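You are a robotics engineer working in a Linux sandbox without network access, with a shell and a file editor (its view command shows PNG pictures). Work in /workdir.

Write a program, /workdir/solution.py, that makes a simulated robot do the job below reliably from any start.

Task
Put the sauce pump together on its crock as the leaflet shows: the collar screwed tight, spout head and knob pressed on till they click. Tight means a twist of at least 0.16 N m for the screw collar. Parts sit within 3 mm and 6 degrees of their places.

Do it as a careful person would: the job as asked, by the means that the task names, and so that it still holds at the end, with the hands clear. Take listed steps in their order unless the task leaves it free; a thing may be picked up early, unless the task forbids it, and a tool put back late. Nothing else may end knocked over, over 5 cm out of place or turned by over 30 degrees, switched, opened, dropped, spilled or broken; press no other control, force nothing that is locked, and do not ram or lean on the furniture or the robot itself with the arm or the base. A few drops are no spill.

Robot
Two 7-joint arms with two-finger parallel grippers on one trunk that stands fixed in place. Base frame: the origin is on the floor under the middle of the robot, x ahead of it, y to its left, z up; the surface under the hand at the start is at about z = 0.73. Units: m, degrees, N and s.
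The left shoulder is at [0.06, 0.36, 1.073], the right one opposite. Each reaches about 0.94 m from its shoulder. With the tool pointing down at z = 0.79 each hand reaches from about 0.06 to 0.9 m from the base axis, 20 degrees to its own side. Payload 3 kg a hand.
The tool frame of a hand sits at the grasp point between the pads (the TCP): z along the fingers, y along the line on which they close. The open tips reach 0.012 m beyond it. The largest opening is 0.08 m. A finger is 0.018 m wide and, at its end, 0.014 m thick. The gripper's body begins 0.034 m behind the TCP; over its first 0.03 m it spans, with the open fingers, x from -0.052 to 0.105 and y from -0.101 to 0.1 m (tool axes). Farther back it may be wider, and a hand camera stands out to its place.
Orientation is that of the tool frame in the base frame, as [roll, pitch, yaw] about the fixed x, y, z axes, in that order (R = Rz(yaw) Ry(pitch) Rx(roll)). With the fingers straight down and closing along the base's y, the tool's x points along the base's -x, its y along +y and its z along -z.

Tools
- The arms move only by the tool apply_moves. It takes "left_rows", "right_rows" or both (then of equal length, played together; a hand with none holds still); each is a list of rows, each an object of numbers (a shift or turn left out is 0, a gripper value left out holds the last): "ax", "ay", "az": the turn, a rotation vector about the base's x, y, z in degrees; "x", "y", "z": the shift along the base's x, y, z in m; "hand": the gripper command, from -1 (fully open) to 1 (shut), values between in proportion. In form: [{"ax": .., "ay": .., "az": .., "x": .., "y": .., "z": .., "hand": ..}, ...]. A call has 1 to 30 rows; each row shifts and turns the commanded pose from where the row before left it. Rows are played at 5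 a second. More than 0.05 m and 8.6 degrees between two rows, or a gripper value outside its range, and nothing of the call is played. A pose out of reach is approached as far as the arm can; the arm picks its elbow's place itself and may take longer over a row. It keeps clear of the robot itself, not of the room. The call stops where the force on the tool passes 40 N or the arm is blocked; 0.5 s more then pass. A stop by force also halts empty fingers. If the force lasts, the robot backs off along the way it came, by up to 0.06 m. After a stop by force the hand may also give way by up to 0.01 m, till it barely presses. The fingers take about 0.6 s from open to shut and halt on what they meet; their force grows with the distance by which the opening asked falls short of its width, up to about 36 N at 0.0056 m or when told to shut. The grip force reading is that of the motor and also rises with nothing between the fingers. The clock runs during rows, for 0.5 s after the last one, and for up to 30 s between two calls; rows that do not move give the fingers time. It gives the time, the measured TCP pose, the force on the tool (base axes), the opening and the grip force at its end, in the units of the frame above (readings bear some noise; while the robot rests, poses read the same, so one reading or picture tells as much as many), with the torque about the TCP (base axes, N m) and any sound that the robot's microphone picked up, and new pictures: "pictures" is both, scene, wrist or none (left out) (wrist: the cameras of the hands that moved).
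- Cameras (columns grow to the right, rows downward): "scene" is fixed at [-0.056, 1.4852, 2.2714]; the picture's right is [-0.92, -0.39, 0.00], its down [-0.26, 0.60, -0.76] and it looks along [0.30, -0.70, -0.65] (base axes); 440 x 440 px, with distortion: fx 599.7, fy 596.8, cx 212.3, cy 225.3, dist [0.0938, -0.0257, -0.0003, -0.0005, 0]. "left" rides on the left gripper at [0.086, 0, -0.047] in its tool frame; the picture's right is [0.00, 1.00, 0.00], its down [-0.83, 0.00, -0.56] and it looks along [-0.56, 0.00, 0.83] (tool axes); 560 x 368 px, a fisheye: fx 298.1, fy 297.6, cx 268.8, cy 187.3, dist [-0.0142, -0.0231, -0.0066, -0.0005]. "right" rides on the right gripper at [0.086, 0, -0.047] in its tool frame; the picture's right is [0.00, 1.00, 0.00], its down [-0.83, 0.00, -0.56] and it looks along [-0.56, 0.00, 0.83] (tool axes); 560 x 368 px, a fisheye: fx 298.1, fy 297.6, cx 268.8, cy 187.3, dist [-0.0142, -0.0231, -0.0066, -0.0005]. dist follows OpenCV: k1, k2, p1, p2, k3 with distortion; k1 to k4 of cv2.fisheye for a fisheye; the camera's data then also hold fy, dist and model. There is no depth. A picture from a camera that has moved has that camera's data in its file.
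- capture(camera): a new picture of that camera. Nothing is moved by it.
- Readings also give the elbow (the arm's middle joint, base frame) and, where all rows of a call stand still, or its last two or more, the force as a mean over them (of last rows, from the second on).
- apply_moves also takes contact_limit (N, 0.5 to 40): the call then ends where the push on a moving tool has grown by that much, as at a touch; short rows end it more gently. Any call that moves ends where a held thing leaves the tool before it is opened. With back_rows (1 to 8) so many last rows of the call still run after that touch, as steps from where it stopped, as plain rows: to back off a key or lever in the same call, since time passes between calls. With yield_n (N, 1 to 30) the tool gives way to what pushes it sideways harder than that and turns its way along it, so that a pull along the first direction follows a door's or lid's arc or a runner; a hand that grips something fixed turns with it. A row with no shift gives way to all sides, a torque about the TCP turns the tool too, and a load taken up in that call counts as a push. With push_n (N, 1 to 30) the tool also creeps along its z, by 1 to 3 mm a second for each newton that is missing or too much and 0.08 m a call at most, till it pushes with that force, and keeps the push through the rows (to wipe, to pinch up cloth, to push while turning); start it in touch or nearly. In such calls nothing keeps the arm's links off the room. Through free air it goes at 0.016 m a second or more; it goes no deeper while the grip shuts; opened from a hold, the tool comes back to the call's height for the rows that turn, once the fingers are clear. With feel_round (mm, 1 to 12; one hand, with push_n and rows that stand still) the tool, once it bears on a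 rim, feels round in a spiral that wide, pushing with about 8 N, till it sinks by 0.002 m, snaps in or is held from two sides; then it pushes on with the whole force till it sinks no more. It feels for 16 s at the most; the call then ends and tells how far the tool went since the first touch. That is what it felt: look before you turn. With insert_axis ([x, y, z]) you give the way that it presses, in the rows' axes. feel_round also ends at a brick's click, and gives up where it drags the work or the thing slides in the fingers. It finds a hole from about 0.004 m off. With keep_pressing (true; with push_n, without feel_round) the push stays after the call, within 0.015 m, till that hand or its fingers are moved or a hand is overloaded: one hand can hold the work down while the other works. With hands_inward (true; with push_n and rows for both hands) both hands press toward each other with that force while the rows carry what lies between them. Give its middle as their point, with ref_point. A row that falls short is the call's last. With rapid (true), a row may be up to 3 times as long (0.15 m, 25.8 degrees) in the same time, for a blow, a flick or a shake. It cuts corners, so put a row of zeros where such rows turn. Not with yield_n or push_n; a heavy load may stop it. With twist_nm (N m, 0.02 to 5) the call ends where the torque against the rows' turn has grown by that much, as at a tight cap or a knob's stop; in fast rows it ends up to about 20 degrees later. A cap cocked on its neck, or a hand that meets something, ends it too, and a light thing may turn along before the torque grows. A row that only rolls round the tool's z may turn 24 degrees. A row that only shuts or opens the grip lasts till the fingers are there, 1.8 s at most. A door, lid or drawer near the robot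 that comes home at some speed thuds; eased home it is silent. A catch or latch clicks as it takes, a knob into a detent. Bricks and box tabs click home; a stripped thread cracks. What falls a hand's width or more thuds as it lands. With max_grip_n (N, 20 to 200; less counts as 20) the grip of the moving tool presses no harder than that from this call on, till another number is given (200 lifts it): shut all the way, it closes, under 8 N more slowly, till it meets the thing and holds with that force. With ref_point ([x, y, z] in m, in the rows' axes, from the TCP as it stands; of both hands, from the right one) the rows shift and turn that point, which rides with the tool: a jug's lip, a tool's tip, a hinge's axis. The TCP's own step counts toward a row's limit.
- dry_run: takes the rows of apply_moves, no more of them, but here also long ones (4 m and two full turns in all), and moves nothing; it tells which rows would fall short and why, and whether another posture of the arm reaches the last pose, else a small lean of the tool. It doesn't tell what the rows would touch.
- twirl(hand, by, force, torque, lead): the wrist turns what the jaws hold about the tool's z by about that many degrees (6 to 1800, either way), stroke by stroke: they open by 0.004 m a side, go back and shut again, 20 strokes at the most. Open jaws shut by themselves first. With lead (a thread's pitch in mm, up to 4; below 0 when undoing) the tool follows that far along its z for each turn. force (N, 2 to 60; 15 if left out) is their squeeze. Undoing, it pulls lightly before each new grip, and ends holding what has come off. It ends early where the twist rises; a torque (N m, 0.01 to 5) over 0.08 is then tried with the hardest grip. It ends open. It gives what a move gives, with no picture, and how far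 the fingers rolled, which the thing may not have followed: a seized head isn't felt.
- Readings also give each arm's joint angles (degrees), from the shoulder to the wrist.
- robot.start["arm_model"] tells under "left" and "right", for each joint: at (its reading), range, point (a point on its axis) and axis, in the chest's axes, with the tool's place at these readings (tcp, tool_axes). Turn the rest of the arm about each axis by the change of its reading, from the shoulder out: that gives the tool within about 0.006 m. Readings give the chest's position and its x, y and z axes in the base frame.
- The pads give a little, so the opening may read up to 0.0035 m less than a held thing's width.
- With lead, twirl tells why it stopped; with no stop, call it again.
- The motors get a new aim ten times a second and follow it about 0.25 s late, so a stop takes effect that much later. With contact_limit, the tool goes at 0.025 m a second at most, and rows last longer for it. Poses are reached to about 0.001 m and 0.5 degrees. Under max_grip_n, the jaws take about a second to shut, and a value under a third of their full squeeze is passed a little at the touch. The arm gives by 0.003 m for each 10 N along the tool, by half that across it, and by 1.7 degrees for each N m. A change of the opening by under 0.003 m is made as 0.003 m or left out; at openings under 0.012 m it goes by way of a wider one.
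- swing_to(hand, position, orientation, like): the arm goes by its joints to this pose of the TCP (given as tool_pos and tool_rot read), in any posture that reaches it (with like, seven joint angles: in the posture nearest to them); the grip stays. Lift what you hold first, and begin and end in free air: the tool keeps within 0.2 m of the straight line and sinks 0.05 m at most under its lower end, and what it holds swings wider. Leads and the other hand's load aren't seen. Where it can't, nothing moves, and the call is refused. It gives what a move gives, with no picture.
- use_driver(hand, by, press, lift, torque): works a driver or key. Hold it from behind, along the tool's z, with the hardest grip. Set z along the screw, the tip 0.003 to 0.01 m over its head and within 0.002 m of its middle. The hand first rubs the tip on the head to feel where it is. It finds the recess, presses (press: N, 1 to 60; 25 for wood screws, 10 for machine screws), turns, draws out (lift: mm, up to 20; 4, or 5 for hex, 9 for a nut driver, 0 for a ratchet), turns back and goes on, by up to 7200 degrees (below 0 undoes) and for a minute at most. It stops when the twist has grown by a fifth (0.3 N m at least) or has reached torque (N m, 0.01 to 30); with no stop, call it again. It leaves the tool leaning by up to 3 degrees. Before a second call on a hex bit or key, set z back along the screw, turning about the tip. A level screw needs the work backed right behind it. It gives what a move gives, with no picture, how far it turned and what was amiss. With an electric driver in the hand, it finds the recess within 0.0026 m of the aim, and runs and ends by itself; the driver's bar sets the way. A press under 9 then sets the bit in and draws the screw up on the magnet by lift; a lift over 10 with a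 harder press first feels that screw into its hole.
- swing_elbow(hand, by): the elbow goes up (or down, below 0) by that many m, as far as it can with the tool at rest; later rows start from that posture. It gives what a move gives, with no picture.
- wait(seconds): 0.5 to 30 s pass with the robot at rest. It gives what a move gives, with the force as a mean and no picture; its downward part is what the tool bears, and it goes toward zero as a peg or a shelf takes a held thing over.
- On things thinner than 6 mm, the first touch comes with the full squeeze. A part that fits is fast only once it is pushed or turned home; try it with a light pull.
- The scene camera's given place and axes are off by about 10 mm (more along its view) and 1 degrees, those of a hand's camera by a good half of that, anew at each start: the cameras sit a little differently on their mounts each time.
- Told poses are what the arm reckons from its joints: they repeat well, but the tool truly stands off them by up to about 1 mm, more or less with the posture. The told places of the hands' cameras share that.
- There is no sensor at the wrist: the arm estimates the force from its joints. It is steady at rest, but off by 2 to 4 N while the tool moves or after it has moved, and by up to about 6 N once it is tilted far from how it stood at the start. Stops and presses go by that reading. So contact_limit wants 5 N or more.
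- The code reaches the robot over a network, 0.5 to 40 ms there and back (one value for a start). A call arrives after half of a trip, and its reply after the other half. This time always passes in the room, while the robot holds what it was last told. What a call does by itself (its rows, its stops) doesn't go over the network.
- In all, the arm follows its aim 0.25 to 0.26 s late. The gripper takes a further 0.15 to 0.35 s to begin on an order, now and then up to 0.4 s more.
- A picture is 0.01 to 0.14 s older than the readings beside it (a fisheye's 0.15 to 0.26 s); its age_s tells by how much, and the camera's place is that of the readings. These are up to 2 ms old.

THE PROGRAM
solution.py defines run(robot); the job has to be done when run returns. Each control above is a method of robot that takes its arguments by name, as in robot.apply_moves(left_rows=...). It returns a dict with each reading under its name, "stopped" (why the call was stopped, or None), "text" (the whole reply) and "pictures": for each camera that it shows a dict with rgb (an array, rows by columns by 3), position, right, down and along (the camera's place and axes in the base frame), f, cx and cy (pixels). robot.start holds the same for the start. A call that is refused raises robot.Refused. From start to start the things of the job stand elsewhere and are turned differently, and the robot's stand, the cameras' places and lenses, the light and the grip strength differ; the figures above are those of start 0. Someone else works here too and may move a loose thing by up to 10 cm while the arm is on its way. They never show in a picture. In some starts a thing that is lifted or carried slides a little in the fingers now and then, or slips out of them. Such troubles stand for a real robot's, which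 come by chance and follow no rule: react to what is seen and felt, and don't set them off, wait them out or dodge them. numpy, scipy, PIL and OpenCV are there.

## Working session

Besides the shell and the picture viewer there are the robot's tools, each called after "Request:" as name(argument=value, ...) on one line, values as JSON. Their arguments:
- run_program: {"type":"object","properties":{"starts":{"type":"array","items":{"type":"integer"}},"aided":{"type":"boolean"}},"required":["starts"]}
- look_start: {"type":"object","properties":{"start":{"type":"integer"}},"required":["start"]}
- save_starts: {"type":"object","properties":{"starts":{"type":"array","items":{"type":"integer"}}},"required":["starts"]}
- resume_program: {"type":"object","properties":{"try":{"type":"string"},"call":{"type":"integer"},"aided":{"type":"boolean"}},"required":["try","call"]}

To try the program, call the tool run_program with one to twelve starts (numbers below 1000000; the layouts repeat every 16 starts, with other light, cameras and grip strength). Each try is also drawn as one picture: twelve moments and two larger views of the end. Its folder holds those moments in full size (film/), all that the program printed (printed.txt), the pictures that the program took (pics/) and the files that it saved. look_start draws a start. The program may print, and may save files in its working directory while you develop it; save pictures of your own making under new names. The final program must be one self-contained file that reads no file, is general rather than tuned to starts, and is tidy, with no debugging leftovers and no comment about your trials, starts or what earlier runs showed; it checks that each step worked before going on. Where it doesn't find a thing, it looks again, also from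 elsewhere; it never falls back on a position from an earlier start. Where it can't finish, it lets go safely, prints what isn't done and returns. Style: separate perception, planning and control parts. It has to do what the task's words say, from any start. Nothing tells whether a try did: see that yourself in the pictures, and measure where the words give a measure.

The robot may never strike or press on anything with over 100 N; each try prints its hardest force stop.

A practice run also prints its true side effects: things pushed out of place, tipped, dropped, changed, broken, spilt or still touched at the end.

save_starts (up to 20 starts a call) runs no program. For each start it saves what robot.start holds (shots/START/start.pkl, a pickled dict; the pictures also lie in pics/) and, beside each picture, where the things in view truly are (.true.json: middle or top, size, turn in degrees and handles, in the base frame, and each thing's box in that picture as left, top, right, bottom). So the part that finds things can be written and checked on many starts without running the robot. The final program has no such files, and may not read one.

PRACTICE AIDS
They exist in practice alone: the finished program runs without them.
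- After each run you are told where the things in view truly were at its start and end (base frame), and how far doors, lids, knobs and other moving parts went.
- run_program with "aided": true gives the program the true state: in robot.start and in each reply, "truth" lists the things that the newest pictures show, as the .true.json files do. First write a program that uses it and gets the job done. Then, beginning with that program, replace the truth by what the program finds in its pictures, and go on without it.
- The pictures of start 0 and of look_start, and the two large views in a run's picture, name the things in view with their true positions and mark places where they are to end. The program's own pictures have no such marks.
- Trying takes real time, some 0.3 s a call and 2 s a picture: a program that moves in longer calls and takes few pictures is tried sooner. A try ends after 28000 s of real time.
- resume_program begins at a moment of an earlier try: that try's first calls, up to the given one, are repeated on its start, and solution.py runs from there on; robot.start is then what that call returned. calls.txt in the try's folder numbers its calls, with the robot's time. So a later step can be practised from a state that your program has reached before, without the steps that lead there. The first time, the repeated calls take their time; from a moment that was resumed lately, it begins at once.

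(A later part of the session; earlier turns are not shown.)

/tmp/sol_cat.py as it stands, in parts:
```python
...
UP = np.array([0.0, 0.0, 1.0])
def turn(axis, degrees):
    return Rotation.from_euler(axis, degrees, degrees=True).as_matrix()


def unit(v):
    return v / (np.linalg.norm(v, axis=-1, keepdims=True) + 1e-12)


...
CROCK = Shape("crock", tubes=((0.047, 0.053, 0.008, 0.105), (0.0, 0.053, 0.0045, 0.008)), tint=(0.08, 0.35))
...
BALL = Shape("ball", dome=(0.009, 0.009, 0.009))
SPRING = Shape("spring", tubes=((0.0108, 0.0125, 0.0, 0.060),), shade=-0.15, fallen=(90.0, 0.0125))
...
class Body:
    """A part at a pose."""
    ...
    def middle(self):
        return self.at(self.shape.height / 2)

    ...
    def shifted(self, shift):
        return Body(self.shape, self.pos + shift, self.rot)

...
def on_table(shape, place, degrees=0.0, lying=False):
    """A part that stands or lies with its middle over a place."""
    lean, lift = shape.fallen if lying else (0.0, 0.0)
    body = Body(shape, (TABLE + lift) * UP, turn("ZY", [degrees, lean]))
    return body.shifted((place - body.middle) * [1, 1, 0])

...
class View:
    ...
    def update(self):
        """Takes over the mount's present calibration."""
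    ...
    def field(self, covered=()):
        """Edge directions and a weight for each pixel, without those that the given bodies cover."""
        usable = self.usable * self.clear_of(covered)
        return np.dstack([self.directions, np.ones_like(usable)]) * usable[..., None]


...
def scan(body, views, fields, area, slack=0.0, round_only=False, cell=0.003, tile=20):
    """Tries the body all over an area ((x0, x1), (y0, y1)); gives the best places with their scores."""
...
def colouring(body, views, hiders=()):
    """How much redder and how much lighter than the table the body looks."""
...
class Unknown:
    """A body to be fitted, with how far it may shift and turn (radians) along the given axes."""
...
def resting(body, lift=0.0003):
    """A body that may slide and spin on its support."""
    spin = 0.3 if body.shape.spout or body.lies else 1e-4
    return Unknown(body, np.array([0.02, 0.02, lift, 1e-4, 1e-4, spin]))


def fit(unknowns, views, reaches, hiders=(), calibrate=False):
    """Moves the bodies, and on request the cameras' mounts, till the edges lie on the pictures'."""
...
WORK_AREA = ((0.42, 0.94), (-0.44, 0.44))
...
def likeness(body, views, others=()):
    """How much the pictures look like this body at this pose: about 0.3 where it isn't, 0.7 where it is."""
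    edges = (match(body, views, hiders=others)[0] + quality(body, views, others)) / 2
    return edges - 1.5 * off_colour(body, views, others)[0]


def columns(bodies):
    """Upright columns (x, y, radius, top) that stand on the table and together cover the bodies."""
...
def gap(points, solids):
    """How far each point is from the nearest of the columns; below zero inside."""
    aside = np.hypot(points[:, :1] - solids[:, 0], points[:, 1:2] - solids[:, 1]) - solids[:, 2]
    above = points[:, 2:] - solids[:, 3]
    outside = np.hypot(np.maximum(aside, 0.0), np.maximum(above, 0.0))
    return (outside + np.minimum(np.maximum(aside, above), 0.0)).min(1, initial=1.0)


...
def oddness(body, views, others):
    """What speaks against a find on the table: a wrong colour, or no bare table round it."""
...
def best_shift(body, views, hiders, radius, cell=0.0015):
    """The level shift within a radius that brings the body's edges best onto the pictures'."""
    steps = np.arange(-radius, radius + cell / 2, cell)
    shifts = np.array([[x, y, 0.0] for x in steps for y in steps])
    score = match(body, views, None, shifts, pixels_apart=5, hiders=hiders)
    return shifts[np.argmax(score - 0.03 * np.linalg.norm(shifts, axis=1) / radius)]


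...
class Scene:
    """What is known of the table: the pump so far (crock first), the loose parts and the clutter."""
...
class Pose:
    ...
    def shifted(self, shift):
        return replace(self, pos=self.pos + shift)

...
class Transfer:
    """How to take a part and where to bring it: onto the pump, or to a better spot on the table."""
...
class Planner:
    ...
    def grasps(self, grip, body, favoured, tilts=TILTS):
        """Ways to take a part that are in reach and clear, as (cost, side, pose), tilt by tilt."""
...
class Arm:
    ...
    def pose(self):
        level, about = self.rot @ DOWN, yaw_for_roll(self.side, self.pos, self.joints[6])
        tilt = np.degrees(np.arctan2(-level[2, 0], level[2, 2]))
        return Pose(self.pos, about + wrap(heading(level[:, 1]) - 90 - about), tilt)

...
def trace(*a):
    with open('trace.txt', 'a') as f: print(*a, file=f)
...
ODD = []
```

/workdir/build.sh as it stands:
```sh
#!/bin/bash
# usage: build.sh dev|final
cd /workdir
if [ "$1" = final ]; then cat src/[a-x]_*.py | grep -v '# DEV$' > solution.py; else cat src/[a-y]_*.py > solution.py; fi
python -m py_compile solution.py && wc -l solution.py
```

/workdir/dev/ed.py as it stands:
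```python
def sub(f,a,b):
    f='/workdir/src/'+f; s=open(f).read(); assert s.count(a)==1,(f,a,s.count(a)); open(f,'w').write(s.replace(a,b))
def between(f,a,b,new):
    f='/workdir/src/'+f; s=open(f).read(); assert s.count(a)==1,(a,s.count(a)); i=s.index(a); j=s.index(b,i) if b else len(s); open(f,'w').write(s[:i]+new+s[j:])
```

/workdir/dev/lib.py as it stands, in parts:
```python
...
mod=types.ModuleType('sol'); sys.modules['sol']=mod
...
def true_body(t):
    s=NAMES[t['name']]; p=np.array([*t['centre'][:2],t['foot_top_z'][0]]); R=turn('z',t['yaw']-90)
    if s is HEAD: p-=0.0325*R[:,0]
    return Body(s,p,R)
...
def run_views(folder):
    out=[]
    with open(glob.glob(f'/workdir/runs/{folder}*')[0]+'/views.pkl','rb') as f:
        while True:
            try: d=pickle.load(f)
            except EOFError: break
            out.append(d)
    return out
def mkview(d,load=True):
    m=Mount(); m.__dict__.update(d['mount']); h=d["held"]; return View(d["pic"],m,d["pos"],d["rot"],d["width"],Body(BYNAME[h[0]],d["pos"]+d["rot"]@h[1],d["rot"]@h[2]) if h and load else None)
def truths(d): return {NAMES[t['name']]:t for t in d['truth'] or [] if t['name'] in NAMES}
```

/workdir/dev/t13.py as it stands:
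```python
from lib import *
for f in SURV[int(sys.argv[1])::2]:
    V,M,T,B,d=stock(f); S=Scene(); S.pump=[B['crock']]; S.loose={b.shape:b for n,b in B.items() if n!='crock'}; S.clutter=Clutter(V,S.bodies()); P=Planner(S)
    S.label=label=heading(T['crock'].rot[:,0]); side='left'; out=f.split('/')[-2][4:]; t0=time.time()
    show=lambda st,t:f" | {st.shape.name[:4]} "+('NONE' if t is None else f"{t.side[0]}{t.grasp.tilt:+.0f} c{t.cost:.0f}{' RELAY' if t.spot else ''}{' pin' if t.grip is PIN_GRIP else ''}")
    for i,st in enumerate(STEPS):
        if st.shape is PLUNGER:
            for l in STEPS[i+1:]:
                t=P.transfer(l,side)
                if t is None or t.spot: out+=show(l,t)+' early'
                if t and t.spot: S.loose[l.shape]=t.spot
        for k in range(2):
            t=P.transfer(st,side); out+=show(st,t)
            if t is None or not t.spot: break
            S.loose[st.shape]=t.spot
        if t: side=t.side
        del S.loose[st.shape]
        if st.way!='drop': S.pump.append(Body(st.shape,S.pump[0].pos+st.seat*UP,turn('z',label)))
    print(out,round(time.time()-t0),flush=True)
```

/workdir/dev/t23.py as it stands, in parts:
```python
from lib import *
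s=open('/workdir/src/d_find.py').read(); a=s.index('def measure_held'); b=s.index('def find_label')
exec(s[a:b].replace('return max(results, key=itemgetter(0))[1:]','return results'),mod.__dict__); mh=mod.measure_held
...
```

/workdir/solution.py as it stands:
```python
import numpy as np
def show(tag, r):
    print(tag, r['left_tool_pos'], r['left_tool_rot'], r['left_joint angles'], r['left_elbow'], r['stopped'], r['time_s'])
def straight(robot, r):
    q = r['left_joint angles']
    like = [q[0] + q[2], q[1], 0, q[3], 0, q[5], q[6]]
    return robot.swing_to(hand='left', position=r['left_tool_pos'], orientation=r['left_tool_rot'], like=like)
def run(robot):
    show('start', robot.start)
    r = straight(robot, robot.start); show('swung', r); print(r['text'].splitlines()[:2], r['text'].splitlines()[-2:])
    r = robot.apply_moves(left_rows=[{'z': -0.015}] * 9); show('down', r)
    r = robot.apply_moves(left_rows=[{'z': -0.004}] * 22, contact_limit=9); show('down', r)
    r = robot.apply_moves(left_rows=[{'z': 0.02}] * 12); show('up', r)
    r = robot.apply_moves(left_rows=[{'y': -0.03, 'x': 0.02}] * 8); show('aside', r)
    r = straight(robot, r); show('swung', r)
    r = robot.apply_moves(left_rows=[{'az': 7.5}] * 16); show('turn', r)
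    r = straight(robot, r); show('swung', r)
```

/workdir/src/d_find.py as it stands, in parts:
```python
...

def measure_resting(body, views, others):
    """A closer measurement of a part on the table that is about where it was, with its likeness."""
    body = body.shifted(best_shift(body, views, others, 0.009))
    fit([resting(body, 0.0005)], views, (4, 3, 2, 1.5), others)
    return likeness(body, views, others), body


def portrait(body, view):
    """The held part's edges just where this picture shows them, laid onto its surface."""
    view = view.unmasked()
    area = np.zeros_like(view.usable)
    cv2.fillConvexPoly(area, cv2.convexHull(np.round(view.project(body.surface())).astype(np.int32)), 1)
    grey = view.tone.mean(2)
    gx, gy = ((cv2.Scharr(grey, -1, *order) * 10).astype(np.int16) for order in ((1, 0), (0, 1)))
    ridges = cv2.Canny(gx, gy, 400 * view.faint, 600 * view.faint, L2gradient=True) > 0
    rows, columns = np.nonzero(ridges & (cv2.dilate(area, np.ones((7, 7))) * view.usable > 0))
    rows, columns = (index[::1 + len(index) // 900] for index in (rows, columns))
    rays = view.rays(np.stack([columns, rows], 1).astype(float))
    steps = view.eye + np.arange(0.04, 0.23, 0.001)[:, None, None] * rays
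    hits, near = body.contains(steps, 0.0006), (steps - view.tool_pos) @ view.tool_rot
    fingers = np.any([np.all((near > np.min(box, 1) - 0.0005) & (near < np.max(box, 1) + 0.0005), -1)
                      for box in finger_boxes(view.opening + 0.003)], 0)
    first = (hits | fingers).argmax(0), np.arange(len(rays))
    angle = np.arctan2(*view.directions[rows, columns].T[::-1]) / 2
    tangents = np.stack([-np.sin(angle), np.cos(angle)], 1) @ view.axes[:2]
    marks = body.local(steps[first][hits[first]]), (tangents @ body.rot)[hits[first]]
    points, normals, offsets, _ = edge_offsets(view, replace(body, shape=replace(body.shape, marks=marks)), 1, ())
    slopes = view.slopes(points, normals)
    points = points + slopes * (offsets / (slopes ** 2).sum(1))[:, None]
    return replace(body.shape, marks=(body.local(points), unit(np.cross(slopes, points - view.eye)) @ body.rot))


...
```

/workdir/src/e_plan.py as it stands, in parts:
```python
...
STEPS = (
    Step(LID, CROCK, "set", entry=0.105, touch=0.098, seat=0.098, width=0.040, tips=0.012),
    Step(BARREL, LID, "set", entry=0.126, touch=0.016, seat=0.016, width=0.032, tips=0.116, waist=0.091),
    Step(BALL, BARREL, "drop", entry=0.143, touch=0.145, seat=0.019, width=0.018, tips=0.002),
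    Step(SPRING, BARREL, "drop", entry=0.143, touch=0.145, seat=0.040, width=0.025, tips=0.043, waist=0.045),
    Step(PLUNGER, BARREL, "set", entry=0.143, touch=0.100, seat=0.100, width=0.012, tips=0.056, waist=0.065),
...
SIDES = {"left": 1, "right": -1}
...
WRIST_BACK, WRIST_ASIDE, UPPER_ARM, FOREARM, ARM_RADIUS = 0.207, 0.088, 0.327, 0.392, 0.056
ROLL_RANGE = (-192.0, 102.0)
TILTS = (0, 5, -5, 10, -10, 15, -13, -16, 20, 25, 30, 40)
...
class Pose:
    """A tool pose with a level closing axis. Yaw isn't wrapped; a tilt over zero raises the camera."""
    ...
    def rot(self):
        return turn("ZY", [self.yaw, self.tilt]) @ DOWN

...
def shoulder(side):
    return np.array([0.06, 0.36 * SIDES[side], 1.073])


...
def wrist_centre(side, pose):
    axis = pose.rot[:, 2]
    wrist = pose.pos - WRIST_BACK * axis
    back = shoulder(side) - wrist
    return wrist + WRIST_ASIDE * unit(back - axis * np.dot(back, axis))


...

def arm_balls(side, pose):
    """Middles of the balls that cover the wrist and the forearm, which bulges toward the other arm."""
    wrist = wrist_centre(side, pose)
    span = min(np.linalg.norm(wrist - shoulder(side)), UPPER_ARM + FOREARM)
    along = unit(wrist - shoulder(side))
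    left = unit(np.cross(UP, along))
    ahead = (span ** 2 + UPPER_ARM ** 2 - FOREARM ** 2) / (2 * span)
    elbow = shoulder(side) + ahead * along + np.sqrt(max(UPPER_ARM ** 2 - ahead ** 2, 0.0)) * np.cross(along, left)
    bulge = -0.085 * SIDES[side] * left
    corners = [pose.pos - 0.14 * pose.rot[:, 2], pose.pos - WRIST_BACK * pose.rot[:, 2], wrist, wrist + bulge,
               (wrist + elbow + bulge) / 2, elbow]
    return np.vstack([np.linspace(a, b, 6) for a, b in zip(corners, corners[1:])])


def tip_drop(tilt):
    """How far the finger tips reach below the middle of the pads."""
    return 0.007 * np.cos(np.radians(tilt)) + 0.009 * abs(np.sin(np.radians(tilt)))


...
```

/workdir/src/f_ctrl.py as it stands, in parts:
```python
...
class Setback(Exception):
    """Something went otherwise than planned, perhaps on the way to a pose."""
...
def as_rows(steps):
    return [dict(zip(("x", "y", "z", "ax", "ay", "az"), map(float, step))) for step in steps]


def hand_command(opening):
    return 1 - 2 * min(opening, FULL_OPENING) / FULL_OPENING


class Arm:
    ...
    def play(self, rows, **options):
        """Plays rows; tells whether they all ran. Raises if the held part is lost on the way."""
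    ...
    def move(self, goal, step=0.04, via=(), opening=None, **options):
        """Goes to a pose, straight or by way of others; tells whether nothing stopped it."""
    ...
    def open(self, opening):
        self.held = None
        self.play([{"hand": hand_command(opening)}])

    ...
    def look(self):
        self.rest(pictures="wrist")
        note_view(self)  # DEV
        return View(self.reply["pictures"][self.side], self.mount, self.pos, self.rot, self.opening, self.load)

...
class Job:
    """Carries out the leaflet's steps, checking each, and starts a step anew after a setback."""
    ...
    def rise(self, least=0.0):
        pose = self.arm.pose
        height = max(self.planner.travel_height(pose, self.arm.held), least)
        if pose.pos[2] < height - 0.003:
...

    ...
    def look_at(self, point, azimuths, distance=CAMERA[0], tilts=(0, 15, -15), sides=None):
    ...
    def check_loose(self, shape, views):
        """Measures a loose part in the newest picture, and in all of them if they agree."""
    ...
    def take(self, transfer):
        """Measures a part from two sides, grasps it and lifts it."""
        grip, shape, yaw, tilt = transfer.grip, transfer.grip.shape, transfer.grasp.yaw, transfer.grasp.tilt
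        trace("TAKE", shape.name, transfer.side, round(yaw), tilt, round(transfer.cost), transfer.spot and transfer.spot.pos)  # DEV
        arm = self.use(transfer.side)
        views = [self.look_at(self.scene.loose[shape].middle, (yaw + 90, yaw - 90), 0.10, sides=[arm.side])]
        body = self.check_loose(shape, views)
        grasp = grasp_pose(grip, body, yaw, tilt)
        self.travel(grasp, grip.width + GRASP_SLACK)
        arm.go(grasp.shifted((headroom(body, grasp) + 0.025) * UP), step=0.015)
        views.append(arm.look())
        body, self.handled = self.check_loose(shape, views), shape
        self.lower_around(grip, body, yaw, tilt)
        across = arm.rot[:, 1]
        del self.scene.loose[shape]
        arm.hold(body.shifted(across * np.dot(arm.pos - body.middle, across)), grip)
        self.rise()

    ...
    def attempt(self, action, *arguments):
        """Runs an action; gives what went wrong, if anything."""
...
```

```bash
cd /workdir/dev; (python t13.py 0 > /tmp/a0.txt &  python t13.py 1 > /tmp/a1.txt; wait); python - <<'EOF'
from ed import *
between('e_plan.py','def arm_balls','def tip_drop','''def arm_balls(side, pose):
    """Middles of the balls that cover the wrist and the forearm, which bulges toward the other arm.
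    As the arm picks its elbow's place itself, the wrist may swivel some way round the tool's axis."""
    wrist, axis = wrist_centre(side, pose), pose.rot[:, 2]
    span = min(np.linalg.norm(wrist - shoulder(side)), UPPER_ARM + FOREARM)
    along = unit(wrist - shoulder(side))
    left = unit(np.cross(UP, along))
    ahead = (span ** 2 + UPPER_ARM ** 2 - FOREARM ** 2) / (2 * span)
    elbow = shoulder(side) + ahead * along + np.sqrt(max(UPPER_ARM ** 2 - ahead ** 2, 0.0)) * np.cross(along, left)
    flange, bulge, balls = pose.pos - WRIST_BACK * axis, -0.085 * SIDES[side] * left, []
    for swivel in Rotation.from_rotvec(np.outer([-SWIVEL, 0.0, SWIVEL], axis), degrees=True):
        joint, cheek = flange + swivel.apply([wrist - flange, wrist + bulge - flange])
        corners = np.array([pose.pos - 0.14 * axis, flange, joint, cheek, (cheek + elbow) / 2, elbow])
        balls.extend(np.linspace(corners[:-1], corners[1:], 5, endpoint=False))
    return np.vstack(balls)


''')
sub('e_plan.py','ROLL_RANGE = (-192.0, 102.0)','ROLL_RANGE, SWIVEL = (-192.0, 102.0), 40.0')
EOF
cat ed.py; (python t13.py 0 > /tmp/b0.txt &  python t13.py 1 > /tmp/b1.txt; wait); cat /tmp/a0.txt /tmp/a1.txt | sed 's/ [0-9]*$//' > /tmp/a.txt; cat /tmp/b0.txt /tmp/b1.txt | sed 's/ [0-9]*$//' > /tmp/b.txt; wc -l /tmp/b.txt; diff /tmp/a.txt /tmp/b.txt
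```

```text
def sub(f,a,b):
    f='/workdir/src/'+f; s=open(f).read(); assert s.count(a)==1,(f,a,s.count(a)); open(f,'w').write(s.replace(a,b))
def between(f,a,b,new):
    f='/workdir/src/'+f; s=open(f).read(); assert s.count(a)==1,(a,s.count(a)); i=s.index(a); j=s.index(b,i) if b else len(s); open(f,'w').write(s[:i]+new+s[j:])
15 /tmp/b.txt
1c1
< start0 | lid l+5 c8 | barr r+0 c4 | ball r-13 c70 | spri r+0 c0 | plun r+0 c0 | coll r-5 c8 | spou r+0 c3 | knob l-5 c13
---
> start0 | lid l+5 c8 | barr r+0 c4 | ball r-13 c70 | spri r+0 c0 | plun r+0 c0 | coll r-5 c8 | spou r+0 c3 | knob l-10 c14
6c6
< start10 | lid l+0 c0 | barr r+0 c4 | ball r+0 c3 | spri r+0 c0 | plun r+0 c0 | coll r+0 c0 | spou r-5 c33 | knob l-5 c13
---
> start10 | lid l+0 c0 | barr r+0 c4 | ball r+0 c3 | spri r+0 c0 | plun r+0 c0 | coll r+0 c0 | spou r-5 c33 | knob l-13 c18
8,9c8,9
< start15 | lid l+0 c0 | barr r+0 c4 | ball r+0 c0 | spri r+0 c1 | plun r+5 c8 | coll r+0 c0 | spou r+0 c18 | knob r+0 c0
< start1 | lid l+0 c0 | barr l+0 c0 | ball l+0 c10 | spri l+0 c0 | knob l-5 c30 RELAY early | plun l+0 c1 | coll l+0 c0 | spou l+25 c63 | knob l+5 c8
---
> start15 | lid l+0 c0 | barr r+0 c4 | ball r+0 c0 | spri r+0 c1 | spou r+0 c37 RELAY pin early | plun r+5 c8 | coll r+0 c0 | spou r+0 c3 | knob r+0 c0
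> start1 | lid l+0 c0 | barr l+0 c0 | ball l+0 c10 | spri l+0 c0 | spou l+25 c90 RELAY pin early | knob l+0 c28 RELAY early | plun l+0 c1 | coll l+0 c0 | spou l+0 c9 | knob l+0 c2
12,14c12,14
< start7 | lid l+0 c2 | barr l+0 c0 | ball r+0 c4 | spri r+0 c0 | plun r+0 c9 | coll r+0 c0 | spou r+0 c2 | knob l+0 c5
< start9 | lid l+0 c0 | barr r+0 c4 | ball r+0 c2 | spri r+0 c0 | plun r+0 c0 | coll r+5 c7 | spou r+10 c12 | knob r+0 c1
< start11 | lid l+0 c0 | barr r+0 c4 | ball r+0 c0 | spri r+0 c0 | plun r+0 c0 | coll r+0 c0 | spou r+0 c2 | knob l+10 c24
---
> start7 | lid l+0 c2 | barr l+0 c0 | ball r+0 c4 | spri r+0 c0 | plun r+0 c9 | coll r+0 c0 | spou l-5 c15 | knob l+25 c27
> start9 | lid l+0 c0 | barr r+0 c4 | ball r+0 c2 | spri r+0 c0 | plun r+0 c0 | coll r+5 c11 | spou r+10 c12 | knob r+0 c1
> start11 | lid l+0 c0 | barr r+0 c4 | ball r+0 c0 | spri r+0 c0 | plun r+0 c0 | coll r+0 c0 | spou r+0 c2 | knob l+15 c45
```

```bash
cd /workdir/dev; python - <<'EOF'
from ed import *
sub('e_plan.py','102.0), 40.0','102.0), 28.0')
EOF
(python t13.py 0 > /tmp/b0.txt &  python t13.py 1 > /tmp/b1.txt; wait); cat /tmp/b0.txt /tmp/b1.txt | sed 's/ [0-9]*$//' > /tmp/b.txt;  diff /tmp/a.txt /tmp/b.txt | grep '^>'; python - <<'EOF'
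from lib import *
S=Scene(); c=np.array([0.524,0.127,0.73]); S.pump=[Body(CROCK,c)]+[Body(s.shape,c+s.seat*UP,turn('z',-84)) for s in STEPS[:-1] if s.way!='drop']
for sw in (0,15,20,28,40):
    mod.SWIVEL=sw
    print(sw,gap(arm_balls('left',Pose(np.array([0.538,0.237,0.745]),-139,-5)),columns(S.pump)).min()-ARM_RADIUS)
EOF
```

```text
> start10 | lid l+0 c0 | barr r+0 c4 | ball r+0 c3 | spri r+0 c0 | plun r+0 c0 | coll r+0 c0 | spou r-5 c33 | knob l-10 c16
> start15 | lid l+0 c0 | barr r+0 c4 | ball r+0 c0 | spri r+0 c1 | spou r+0 c37 RELAY pin early | plun r+5 c8 | coll r+0 c0 | spou r+0 c3 | knob r+0 c0
> start1 | lid l+0 c0 | barr l+0 c0 | ball l+0 c10 | spri l+0 c0 | spou l+25 c81 RELAY pin early | knob l+0 c28 RELAY early | plun l+0 c1 | coll l+0 c0 | spou l+0 c9 | knob l+0 c2
> start7 | lid l+0 c2 | barr l+0 c0 | ball r+0 c4 | spri r+0 c0 | plun r+0 c9 | coll r+0 c0 | spou l+5 c11 | knob l-16 c23
> start9 | lid l+0 c0 | barr r+0 c4 | ball r+0 c2 | spri r+0 c0 | plun r+0 c0 | coll r+5 c8 | spou r+10 c12 | knob r+0 c1
> start11 | lid l+0 c0 | barr r+0 c4 | ball r+0 c0 | spri r+0 c0 | plun r+0 c0 | coll r+0 c0 | spou r+0 c2 | knob l+15 c42
0 0.025559127636813596
15 -0.0018802714342930002
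20 -0.011120251048276207
28 -0.024500146302098444
40 -0.03953095862704807
```

```bash
cd /workdir/dev; cat > t52.py <<'EOF'
from lib import *
mod.trace=lambda *a:None
D=[d for d in run_views('026_start112') if d['call']>224]
def tb(t):
    return true_body(t)
for k in (0,12,24):
    V=[mkview(d) for d in D[k:k+12]]; T={}
    for d in D[:12]: T.update(truths(d))
    others=[tb(t) for s,t in T.items() if s not in (SPRING,BALL)]
    fields=[v.field(others) for v in V]
    for lift in (0,0.005):
        t0=time.time()
        peaks=[p for deg in range(0,180,5) for p in scan(on_table(SPRING,UP,deg,True).shifted(lift*UP),V,fields,WORK_AREA,round_only=True)]
        peaks=sorted(peaks,key=itemgetter(0),reverse=True)
        near=[(i,round(s,2),b) for i,(s,b) in enumerate(peaks) if np.linalg.norm(b.middle[:2]-[.563,-.146])<0.02][:2]
        print(k,lift,round(time.time()-t0),'top',[round(s,2) for s,_ in peaks[:3]],[(i,s,round(b.heading)) for i,s,b in near])
        for i,s,b in near[:1]:
            b=b.shifted(best_shift(b,V,others,0.015,0.002))
            for free in (0,1):
                c=b.shifted(0.0)
                fit([Unknown(c,np.array([.02,.02,.004,1e-4,.1,.3]),turn('z',c.heading),c.middle) if free else resting(c)],V,(4,3,2,1.5),others)
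                print('   ',free,c.middle.round(4),round(c.lean),round(c.heading),round(likeness(c,V,others),2),round(oddness(c,V,others),2),mod.ODD[-1],colouring(c,V,others).round(2))
EOF
python t52.py 2>&1 | sed 's/np.float..//g'; grep "cands spring" ../runs/026_start112/trace.txt | head -12
```

```text
0 0 55 top [(0.41), (0.41), (0.41)] [(77, (0.29), 150), (107, (0.27), 155)]
    0 [ 0.5636 -0.1465  0.7426] 90 150 0.36 0.0 ((0.55), (0.18)) [ 0.02 -0.33]
    1 [ 0.5634 -0.1463  0.7436] 92 150 0.37 0.0 ((0.58), (0.17)) [ 0.02 -0.32]
0 0.005 54 top [(0.43), (0.42), (0.4)] [(55, (0.31), 150), (71, (0.28), 155)]
    0 [ 0.5635 -0.1457  0.7475] 90 149 0.35 0.0 ((0.63), (0.13)) [ 0.02 -0.28]
    1 [ 0.5636 -0.1461  0.7474] 100 151 0.46 0.0 ((0.53), (0.13)) [ 0.02 -0.28]
12 0 51 top [(0.42), (0.42), (0.41)] [(112, (0.27), 150), (139, (0.25), 145)]
    0 [ 0.564  -0.1457  0.7425] 90 152 0.34 0.0 ((0.55), (0.19)) [ 0.04 -0.34]
    1 [ 0.5637 -0.1457  0.7434] 93 152 0.36 0.0 ((0.55), (0.18)) [ 0.04 -0.33]
12 0.005 49 top [(0.41), (0.41), (0.4)] [(56, (0.31), 150), (72, (0.28), 155)]
    0 [ 0.5611 -0.1448  0.7475] 90 152 0.34 0.0 ((0.68), (0.14)) [ 0.02 -0.29]
    1 [ 0.5633 -0.146   0.7474] 99 151 0.47 0.0 ((0.61), (0.15)) [ 0.02 -0.3 ]
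24 0 47 top [(0.44), (0.41), (0.4)] [(36, (0.32), 155), (50, (0.3), 160)]
    0 [ 0.5646 -0.1441  0.7426] 90 155 0.39 0.0 ((0.55), (0.17)) [ 0.03 -0.32]
    1 [ 0.5644 -0.1444  0.7439] 91 155 0.41 0.0 ((0.61), (0.17)) [ 0.03 -0.32]
24 0.005 50 top [(0.38), (0.37), (0.37)] [(23, (0.32), 155), (27, (0.31), 150)]
    0 [ 0.5638 -0.1459  0.7474] 90 155 0.38 0.0 ((0.63), (0.13)) [ 0.02 -0.28]
    1 [ 0.5639 -0.1456  0.7464] 96 153 0.42 0.0 ((0.61), (0.15)) [ 0.03 -0.3 ]
cands spring False [0.59, 0.22, 0.1]
cands spring False [0.58, 0.21, 0.18]
cands spring False [0.6, 0.22, 0.15]
cands spring False [0.22, 0.19, 0.13]
cands spring True [0.0]
cands spring False [0.22, 0.11, 0.07]
cands spring True [0.0]
cands spring False [0.18, 0.16, 0.09]
cands spring True [0.0, -0.1, -0.11]
cands spring False [0.2, 0.12, 0.0]
cands spring True [0.0]
cands spring False [0.19, 0.12, 0.08]
```

```bash
cd /workdir/dev; python - <<'EOF'
from ed import *
between('d_find.py','def measure_resting','def portrait','''def measure_resting(body, views, others):
    """A closer measurement of a part on the table that is about where it was, with its likeness."""
    tries = [body.shifted(shift) for shift in (0.0, best_shift(body, views, others, 0.009))]
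    for found in tries:
        fit([resting(found, 0.0005)], views, (4, 3, 2, 1.5), others)
    return max(((likeness(found, views, others), found) for found in tries), key=itemgetter(0))


''')
sub('f_ctrl.py','''        views = [self.look_at(self.scene.loose[shape].middle, (yaw + 90, yaw - 90), 0.10, sides=[arm.side])]
        body = self.check_loose(shape, views)
''','''        views, body = [], self.scene.loose[shape]
        if shape is not BALL:    # it mirrors the table, so its outline shows only from close by
            views.append(self.look_at(body.middle, (yaw + 90, yaw - 90), 0.10, sides=[arm.side]))
            body = self.check_loose(shape, views)
''')
EOF
cat > ../src/z_test.py <<'EOF'

def _drops(self):
    self.attempt(self.recover, None)
    rng = np.random.default_rng(int(self.arm.pos[0] * 1e5 + self.scene.pump[0].pos[0] * 1e5))
    for step in sorted(STEPS, key=lambda s: s.shape.fallen is not None or s.shape is BALL):
        for height, speed in ((0.05, 0.0), (0.14, 0.0), (0.14, 0.036)):
            def drop():
                body = self.scene.loose[step.shape]
                found = next((f for f in self.planner.grasps(step, body, self.arm.side) if f), None)
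                if not found: raise Setback("no grasp")
                _, side, pose = found[0]
                real, Job.rise = Job.rise, lambda s, least=0.0: None if s.arm.held else real(s, least)
                try: self.take(Transfer(step, side, pose, pose, 0))
                finally: Job.rise = real
                arm, start = self.arm, self.arm.pose
                way = turn("z", rng.uniform(0, 360))[:, 0] * speed
                arm.move(start.shifted(height * UP))
                if speed: arm.move(start.shifted(height * UP - 4 * way))
                arm.held = None
                rows = as_rows([np.r_[way, 0, 0, 0]] * (5 if speed else 1)); rows[1 if speed else 0]["hand"] = hand_command(step.width + 0.012)
                arm.play(rows); self.rise(1.0); arm.robot.wait(seconds=3); arm.look()
                arm.robot.capture(camera="scene")
                t = TRUTH[step.shape]
                trace("DROP", step.shape.name, height, speed, "moved", ((np.array(t["centre"]) - body.middle) * 1000).round(), "tilt", t["tilt"], t["foot_top_z"])
                if t["tilt"] > 3 or t["foot_top_z"][0] > 0.732 or t["foot_top_z"][0] < 0.7: raise Setback("fell over")
                p = np.array([*t["centre"][:2], TABLE]); R = turn("z", t["yaw"] - 90)
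                self.scene.loose[step.shape] = Body(step.shape, p - 0.0325 * R[:, 0] * (step.shape is HEAD), R)
            if self.attempt(drop):
                self.scene.loose.pop(step.shape, None); self.arm.open(0.08); self.rise(1.0)
                break
    return []
Job.run = _drops
EOF
cd ..; cat src/[a-z]_*.py > solution.py; python -m py_compile solution.py
```

```text
(no output)
```

Request:
run_program(starts=[2,7,9], aided=true)

```text
start 2: the program ran to its end; ended at 462 s after 282 calls; force stops 0; side effects: pump ball on the floor; pump knob is still touched; picture: runs/029_start2/film.png
truly, at the start (base frame, m): sauce crock middle [0.761, 0.058, 0.782], turned 141.0 degrees; crock lid middle [0.77, 0.22, 0.744], turned -114.0 degrees; pump barrel middle [0.845, -0.075, 0.794], turned 61.0 degrees; valve ball middle [0.56, 0.072, 0.739], turned -13.0 degrees; pump spring middle [0.67, -0.105, 0.76], turned 134.0 degrees; pump plunger middle [0.786, -0.19, 0.774], turned 71.0 degrees; screw collar middle [0.582, 0.177, 0.747], turned -108.0 degrees; spout head middle [0.729, -0.149, 0.747], turned 172.0 degrees; push knob middle [0.559, -0.015, 0.74], turned 25.0 degrees; small parts board middle [0.6, -0.137, 0.742], turned -90.0 degrees; large tier middle [0.61, -0.347, 0.743], turned -90.0 degrees; crank grip middle [0.65, 0.375, 0.752], turned -90.0 degrees; crank nut middle [0.72, 0.375, 0.741], turned -90.0 degrees; tier spacer middle [0.59, -0.477, 0.738], turned -90.0 degrees; fountain basin middle [0.78, -0.332, 0.745], turned -90.0 degrees
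truly, at the end (base frame, m): sauce crock middle [0.761, 0.058, 0.782], turned 141.0 degrees; crock lid middle [0.78, 0.261, 0.744], turned -115.0 degrees; pump barrel middle [0.821, -0.155, 0.748], turned -164.0 degrees; valve ball middle [0.154, 0.34, 0.009], turned 22.0 degrees; pump spring middle [0.678, 0.045, 0.742], turned 62.0 degrees; pump plunger middle [0.688, -0.203, 0.74], turned 101.0 degrees; screw collar middle [0.611, 0.276, 0.747], turned 76.0 degrees; spout head middle [0.676, -0.118, 0.742], turned 26.0 degrees; push knob middle [0.168, 0.006, 0.06], turned -141.0 degrees; fountain basin middle [0.78, -0.332, 0.745], turned -90.0 degrees; small parts board middle [0.6, -0.138, 0.742], turned -90.0 degrees; large tier middle [0.61, -0.347, 0.743], turned -90.0 degrees; leaflet middle [1.001, 0.022, 0.863], turned -90.0 degrees; churn crank middle [0.6, 0.485, 0.753], turned -90.0 degrees; fountain base middle [0.74, -0.517, 0.772], turned -90.0 degrees; leaflet middle [0.989, -0.517, 0.863], turned -90.0 degrees
Setback: fell over
Setback: fell over
Setback: fell over
Setback: fell over
Setback: the ball isn't where it was
Setback: fell over
Setback: fell over
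The pump is put together.

start 7: the program ran to its end; ended at 538 s after 336 calls; force stops 0; side effects: none; picture: runs/029_start7/film.png
truly, at the start (base frame, m): sauce crock middle [0.621, 0.119, 0.782], turned -14.0 degrees; crock lid middle [0.767, 0.311, 0.744], turned 73.0 degrees; pump barrel middle [0.752, 0.195, 0.794], turned 21.0 degrees; valve ball middle [0.757, -0.14, 0.739], turned -127.0 degrees; pump spring middle [0.485, -0.112, 0.76], turned 1.0 degrees; pump plunger middle [0.583, 0.014, 0.774], turned -102.0 degrees; screw collar middle [0.491, 0.201, 0.747], turned 6.0 degrees; spout head middle [0.723, -0.01, 0.747], turned 55.0 degrees; push knob middle [0.639, 0.241, 0.74], turned -94.0 degrees; small parts board middle [0.55, -0.088, 0.742], turned -90.0 degrees; crank grip middle [0.6, 0.425, 0.752], turned -90.0 degrees; fountain basin middle [0.73, -0.283, 0.745], turned -90.0 degrees; large tier middle [0.56, -0.297, 0.743], turned -90.0 degrees; crank nut middle [0.67, 0.425, 0.741], turned -90.0 degrees; leaflet middle [0.942, -0.022, 0.863], turned -93.0 degrees; churn crank middle [0.55, 0.535, 0.753], turned -90.0 degrees
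truly, at the end (base frame, m): sauce crock middle [0.621, 0.119, 0.782], turned -14.0 degrees; crock lid middle [0.784, 0.284, 0.744], turned 73.0 degrees; pump barrel middle [0.825, 0.224, 0.748], turned 13.0 degrees; valve ball middle [0.754, -0.147, 0.739], turned -143.0 degrees; pump spring middle [0.474, -0.143, 0.743], turned -18.0 degrees; pump plunger middle [0.604, 0.128, 0.781], turned -127.0 degrees; screw collar middle [0.547, 0.156, 0.747], turned 107.0 degrees; spout head middle [0.725, -0.053, 0.741], turned -102.0 degrees; push knob middle [0.582, 0.243, 0.74], turned -63.0 degrees; small parts board middle [0.55, -0.088, 0.742], turned -90.0 degrees; large tier middle [0.56, -0.297, 0.743], turned -90.0 degrees; churn crank middle [0.55, 0.535, 0.753], turned -90.0 degrees; crank grip middle [0.6, 0.425, 0.752], turned -90.0 degrees; fountain basin middle [0.73, -0.283, 0.745], turned -90.0 degrees; leaflet middle [0.942, -0.022, 0.863], turned -93.0 degrees; can lid middle [0.65, 0.53, 0.743], turned -90.0 degrees
Setback: fell over
Setback: fell over
Setback: fell over
Setback: fell over
Setback: fell over
Setback: fell over
Setback: fell over
The pump is put together.

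start 9: the program ran to its end; ended at 433 s after 273 calls; force stops 0; side effects: none; picture: runs/029_start9/film.png
truly, at the start (base frame, m): sauce crock middle [0.596, -0.046, 0.782], turned 99.0 degrees; crock lid middle [0.641, 0.145, 0.744], turned -7.0 degrees; pump barrel middle [0.663, -0.257, 0.794], turned -133.0 degrees; valve ball middle [0.573, -0.297, 0.739], turned 53.0 degrees; pump spring middle [0.697, -0.196, 0.76], turned -57.0 degrees; pump plunger middle [0.77, -0.2, 0.774], turned -57.0 degrees; screw collar middle [0.708, 0.001, 0.747], turned 175.0 degrees; spout head middle [0.775, -0.108, 0.747], turned 82.0 degrees; push knob middle [0.528, 0.164, 0.74], turned -75.0 degrees; small parts board middle [0.55, -0.188, 0.742], turned -90.0 degrees; large tier middle [0.56, -0.397, 0.743], turned -90.0 degrees; fountain basin middle [0.73, -0.383, 0.745], turned -90.0 degrees; tier spacer middle [0.54, -0.528, 0.738], turned -90.0 degrees; crank grip middle [0.6, 0.325, 0.752], turned -90.0 degrees; crank nut middle [0.67, 0.325, 0.741], turned -90.0 degrees; fountain base middle [0.69, -0.567, 0.772], turned -90.0 degrees
truly, at the end (base frame, m): sauce crock middle [0.596, -0.046, 0.782], turned 99.0 degrees; crock lid middle [0.64, 0.065, 0.744], turned -6.0 degrees; pump barrel middle [0.672, -0.301, 0.768], turned -158.0 degrees; valve ball middle [0.544, -0.295, 0.739], turned 110.0 degrees; pump spring middle [0.638, -0.168, 0.743], turned -115.0 degrees; pump plunger middle [0.824, -0.254, 0.74], turned 50.0 degrees; screw collar middle [0.742, 0.007, 0.756], turned 101.0 degrees; spout head middle [0.74, -0.067, 0.747], turned 84.0 degrees; push knob middle [0.555, 0.166, 0.74], turned -74.0 degrees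; leaflet middle [0.939, -0.027, 0.863], turned -90.0 degrees; fountain basin middle [0.73, -0.383, 0.745], turned -90.0 degrees; small parts board middle [0.55, -0.188, 0.742], turned -90.0 degrees; churn crank middle [0.55, 0.435, 0.753], turned -90.0 degrees; large tier middle [0.56, -0.397, 0.743], turned -90.0 degrees; crank grip middle [0.6, 0.325, 0.752], turned -90.0 degrees; can lid middle [0.65, 0.43, 0.743], turned -90.0 degrees
Setback: the lid isn't where it was
Setback: fell over
Setback: fell over
Setback: fell over
Setback: fell over
Setback: fell over
The pump is put together.
```

```bash
cd /workdir; grep -h "DROP" runs/029_*/trace.txt | sort -s -k2,2 | sed 's/  */ /g'
```

```text
DROP ball 0.05 0.0 moved [-1. 1. -0.] tilt 0 [0.73, 0.748]
DROP ball 0.14 0.0 moved [0. 0. 0.] tilt 1 [0.73, 0.748]
DROP ball 0.14 0.036 moved [-2. -8. 0.] tilt 123 [0.725, 0.753]
DROP ball 0.05 0.0 moved [-0. -0. -0.] tilt 1 [0.73, 0.748]
DROP ball 0.14 0.0 moved [-1. 1. 0.] tilt 0 [0.73, 0.748]
DROP ball 0.14 0.036 moved [-27. 2. 0.] tilt 134 [0.724, 0.754]
DROP barrel 0.05 0.0 moved [-32. -81. -47.] tilt 88 [0.722, 0.773]
DROP barrel 0.05 0.0 moved [0. 0. 0.] tilt 0 [0.73, 0.857]
DROP barrel 0.14 0.0 moved [ 73. 29. -45.] tilt 88 [0.726, 0.77]
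DROP barrel 0.05 0.0 moved [ 9. -44. -26.] tilt 68 [0.72, 0.815]
DROP collar 0.05 0.0 moved [-1. 1. -0.] tilt 0 [0.73, 0.765]
DROP collar 0.14 0.0 moved [29. 99. -0.] tilt 180 [0.73, 0.765]
DROP collar 0.05 0.0 moved [-1. -1. -1.] tilt 0 [0.73, 0.765]
DROP collar 0.14 0.0 moved [ 57. -44. -0.] tilt 180 [0.73, 0.765]
DROP collar 0.05 0.0 moved [35. 6. 9.] tilt 90 [0.724, 0.787]
DROP knob 0.05 0.0 moved [-11. 9. 0.] tilt 0 [0.73, 0.75]
DROP knob 0.14 0.0 moved [0. 0. 0.] tilt 0 [0.73, 0.75]
DROP knob 0.14 0.036 moved [-380. 12. -680.] tilt 152 [0.04, 0.081]
DROP knob 0.05 0.0 moved [ 5. 15. 0.] tilt 0 [0.73, 0.75]
DROP knob 0.14 0.0 moved [-62. -13. 0.] tilt 180 [0.73, 0.75]
DROP knob 0.05 0.0 moved [-15. 2. 0.] tilt 0 [0.73, 0.75]
DROP knob 0.14 0.0 moved [ 0. -1. 0.] tilt 0 [0.73, 0.75]
DROP knob 0.14 0.036 moved [42. 1. 0.] tilt 0 [0.73, 0.75]
DROP lid 0.05 0.0 moved [0. 1. 0.] tilt 0 [0.73, 0.758]
DROP lid 0.14 0.0 moved [0. 0. 0.] tilt 0 [0.73, 0.758]
DROP lid 0.14 0.036 moved [10. 41. 0.] tilt 0 [0.73, 0.758]
DROP lid 0.05 0.0 moved [-1. 1. 0.] tilt 0 [0.73, 0.758]
DROP lid 0.14 0.0 moved [ 0. -1. 0.] tilt 0 [0.73, 0.758]
DROP lid 0.14 0.036 moved [ 18. -26. 0.] tilt 0 [0.73, 0.758]
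DROP plunger 0.05 0.0 moved [-0. -0. -1.] tilt 0 [0.73, 0.818]
DROP plunger 0.14 0.0 moved [-98. -13. -34.] tilt 97 [0.717, 0.762]
DROP plunger 0.05 0.0 moved [ 0. -1. -1.] tilt 0 [0.73, 0.818]
DROP plunger 0.14 0.0 moved [-1. 0. 0.] tilt 0 [0.73, 0.818]
DROP plunger 0.14 0.036 moved [ 22. 115. 7.] tilt 38 [0.735, 0.826]
DROP plunger 0.05 0.0 moved [ 55. -53. -34.] tilt 97 [0.717, 0.762]
DROP spout head 0.05 0.0 moved [-49. 63. -6.] tilt 90 [0.717, 0.767]
DROP spout head 0.05 0.0 moved [ 28. -62. -7.] tilt 146 [0.709, 0.773]
DROP spout head 0.05 0.0 moved [35. -4. -0.] tilt 0 [0.73, 0.765]
DROP spout head 0.14 0.0 moved [31. -4. 0.] tilt 0 [0.73, 0.765]
DROP spout head 0.14 0.036 moved [-5. 35. 0.] tilt 0 [0.73, 0.765]
DROP spring 0.05 0.0 moved [ 7. 150. -18.] tilt 90 [0.727, 0.758]
DROP spring 0.05 0.0 moved [-11. -31. -17.] tilt 90 [0.727, 0.759]
DROP spring 0.05 0.0 moved [-59. 29. -17.] tilt 90 [0.725, 0.76]
```

```bash
cd /workdir; cp src/z_test.py dev/z_drops.py; ./build.sh dev
```

```text
1993 solution.py
```

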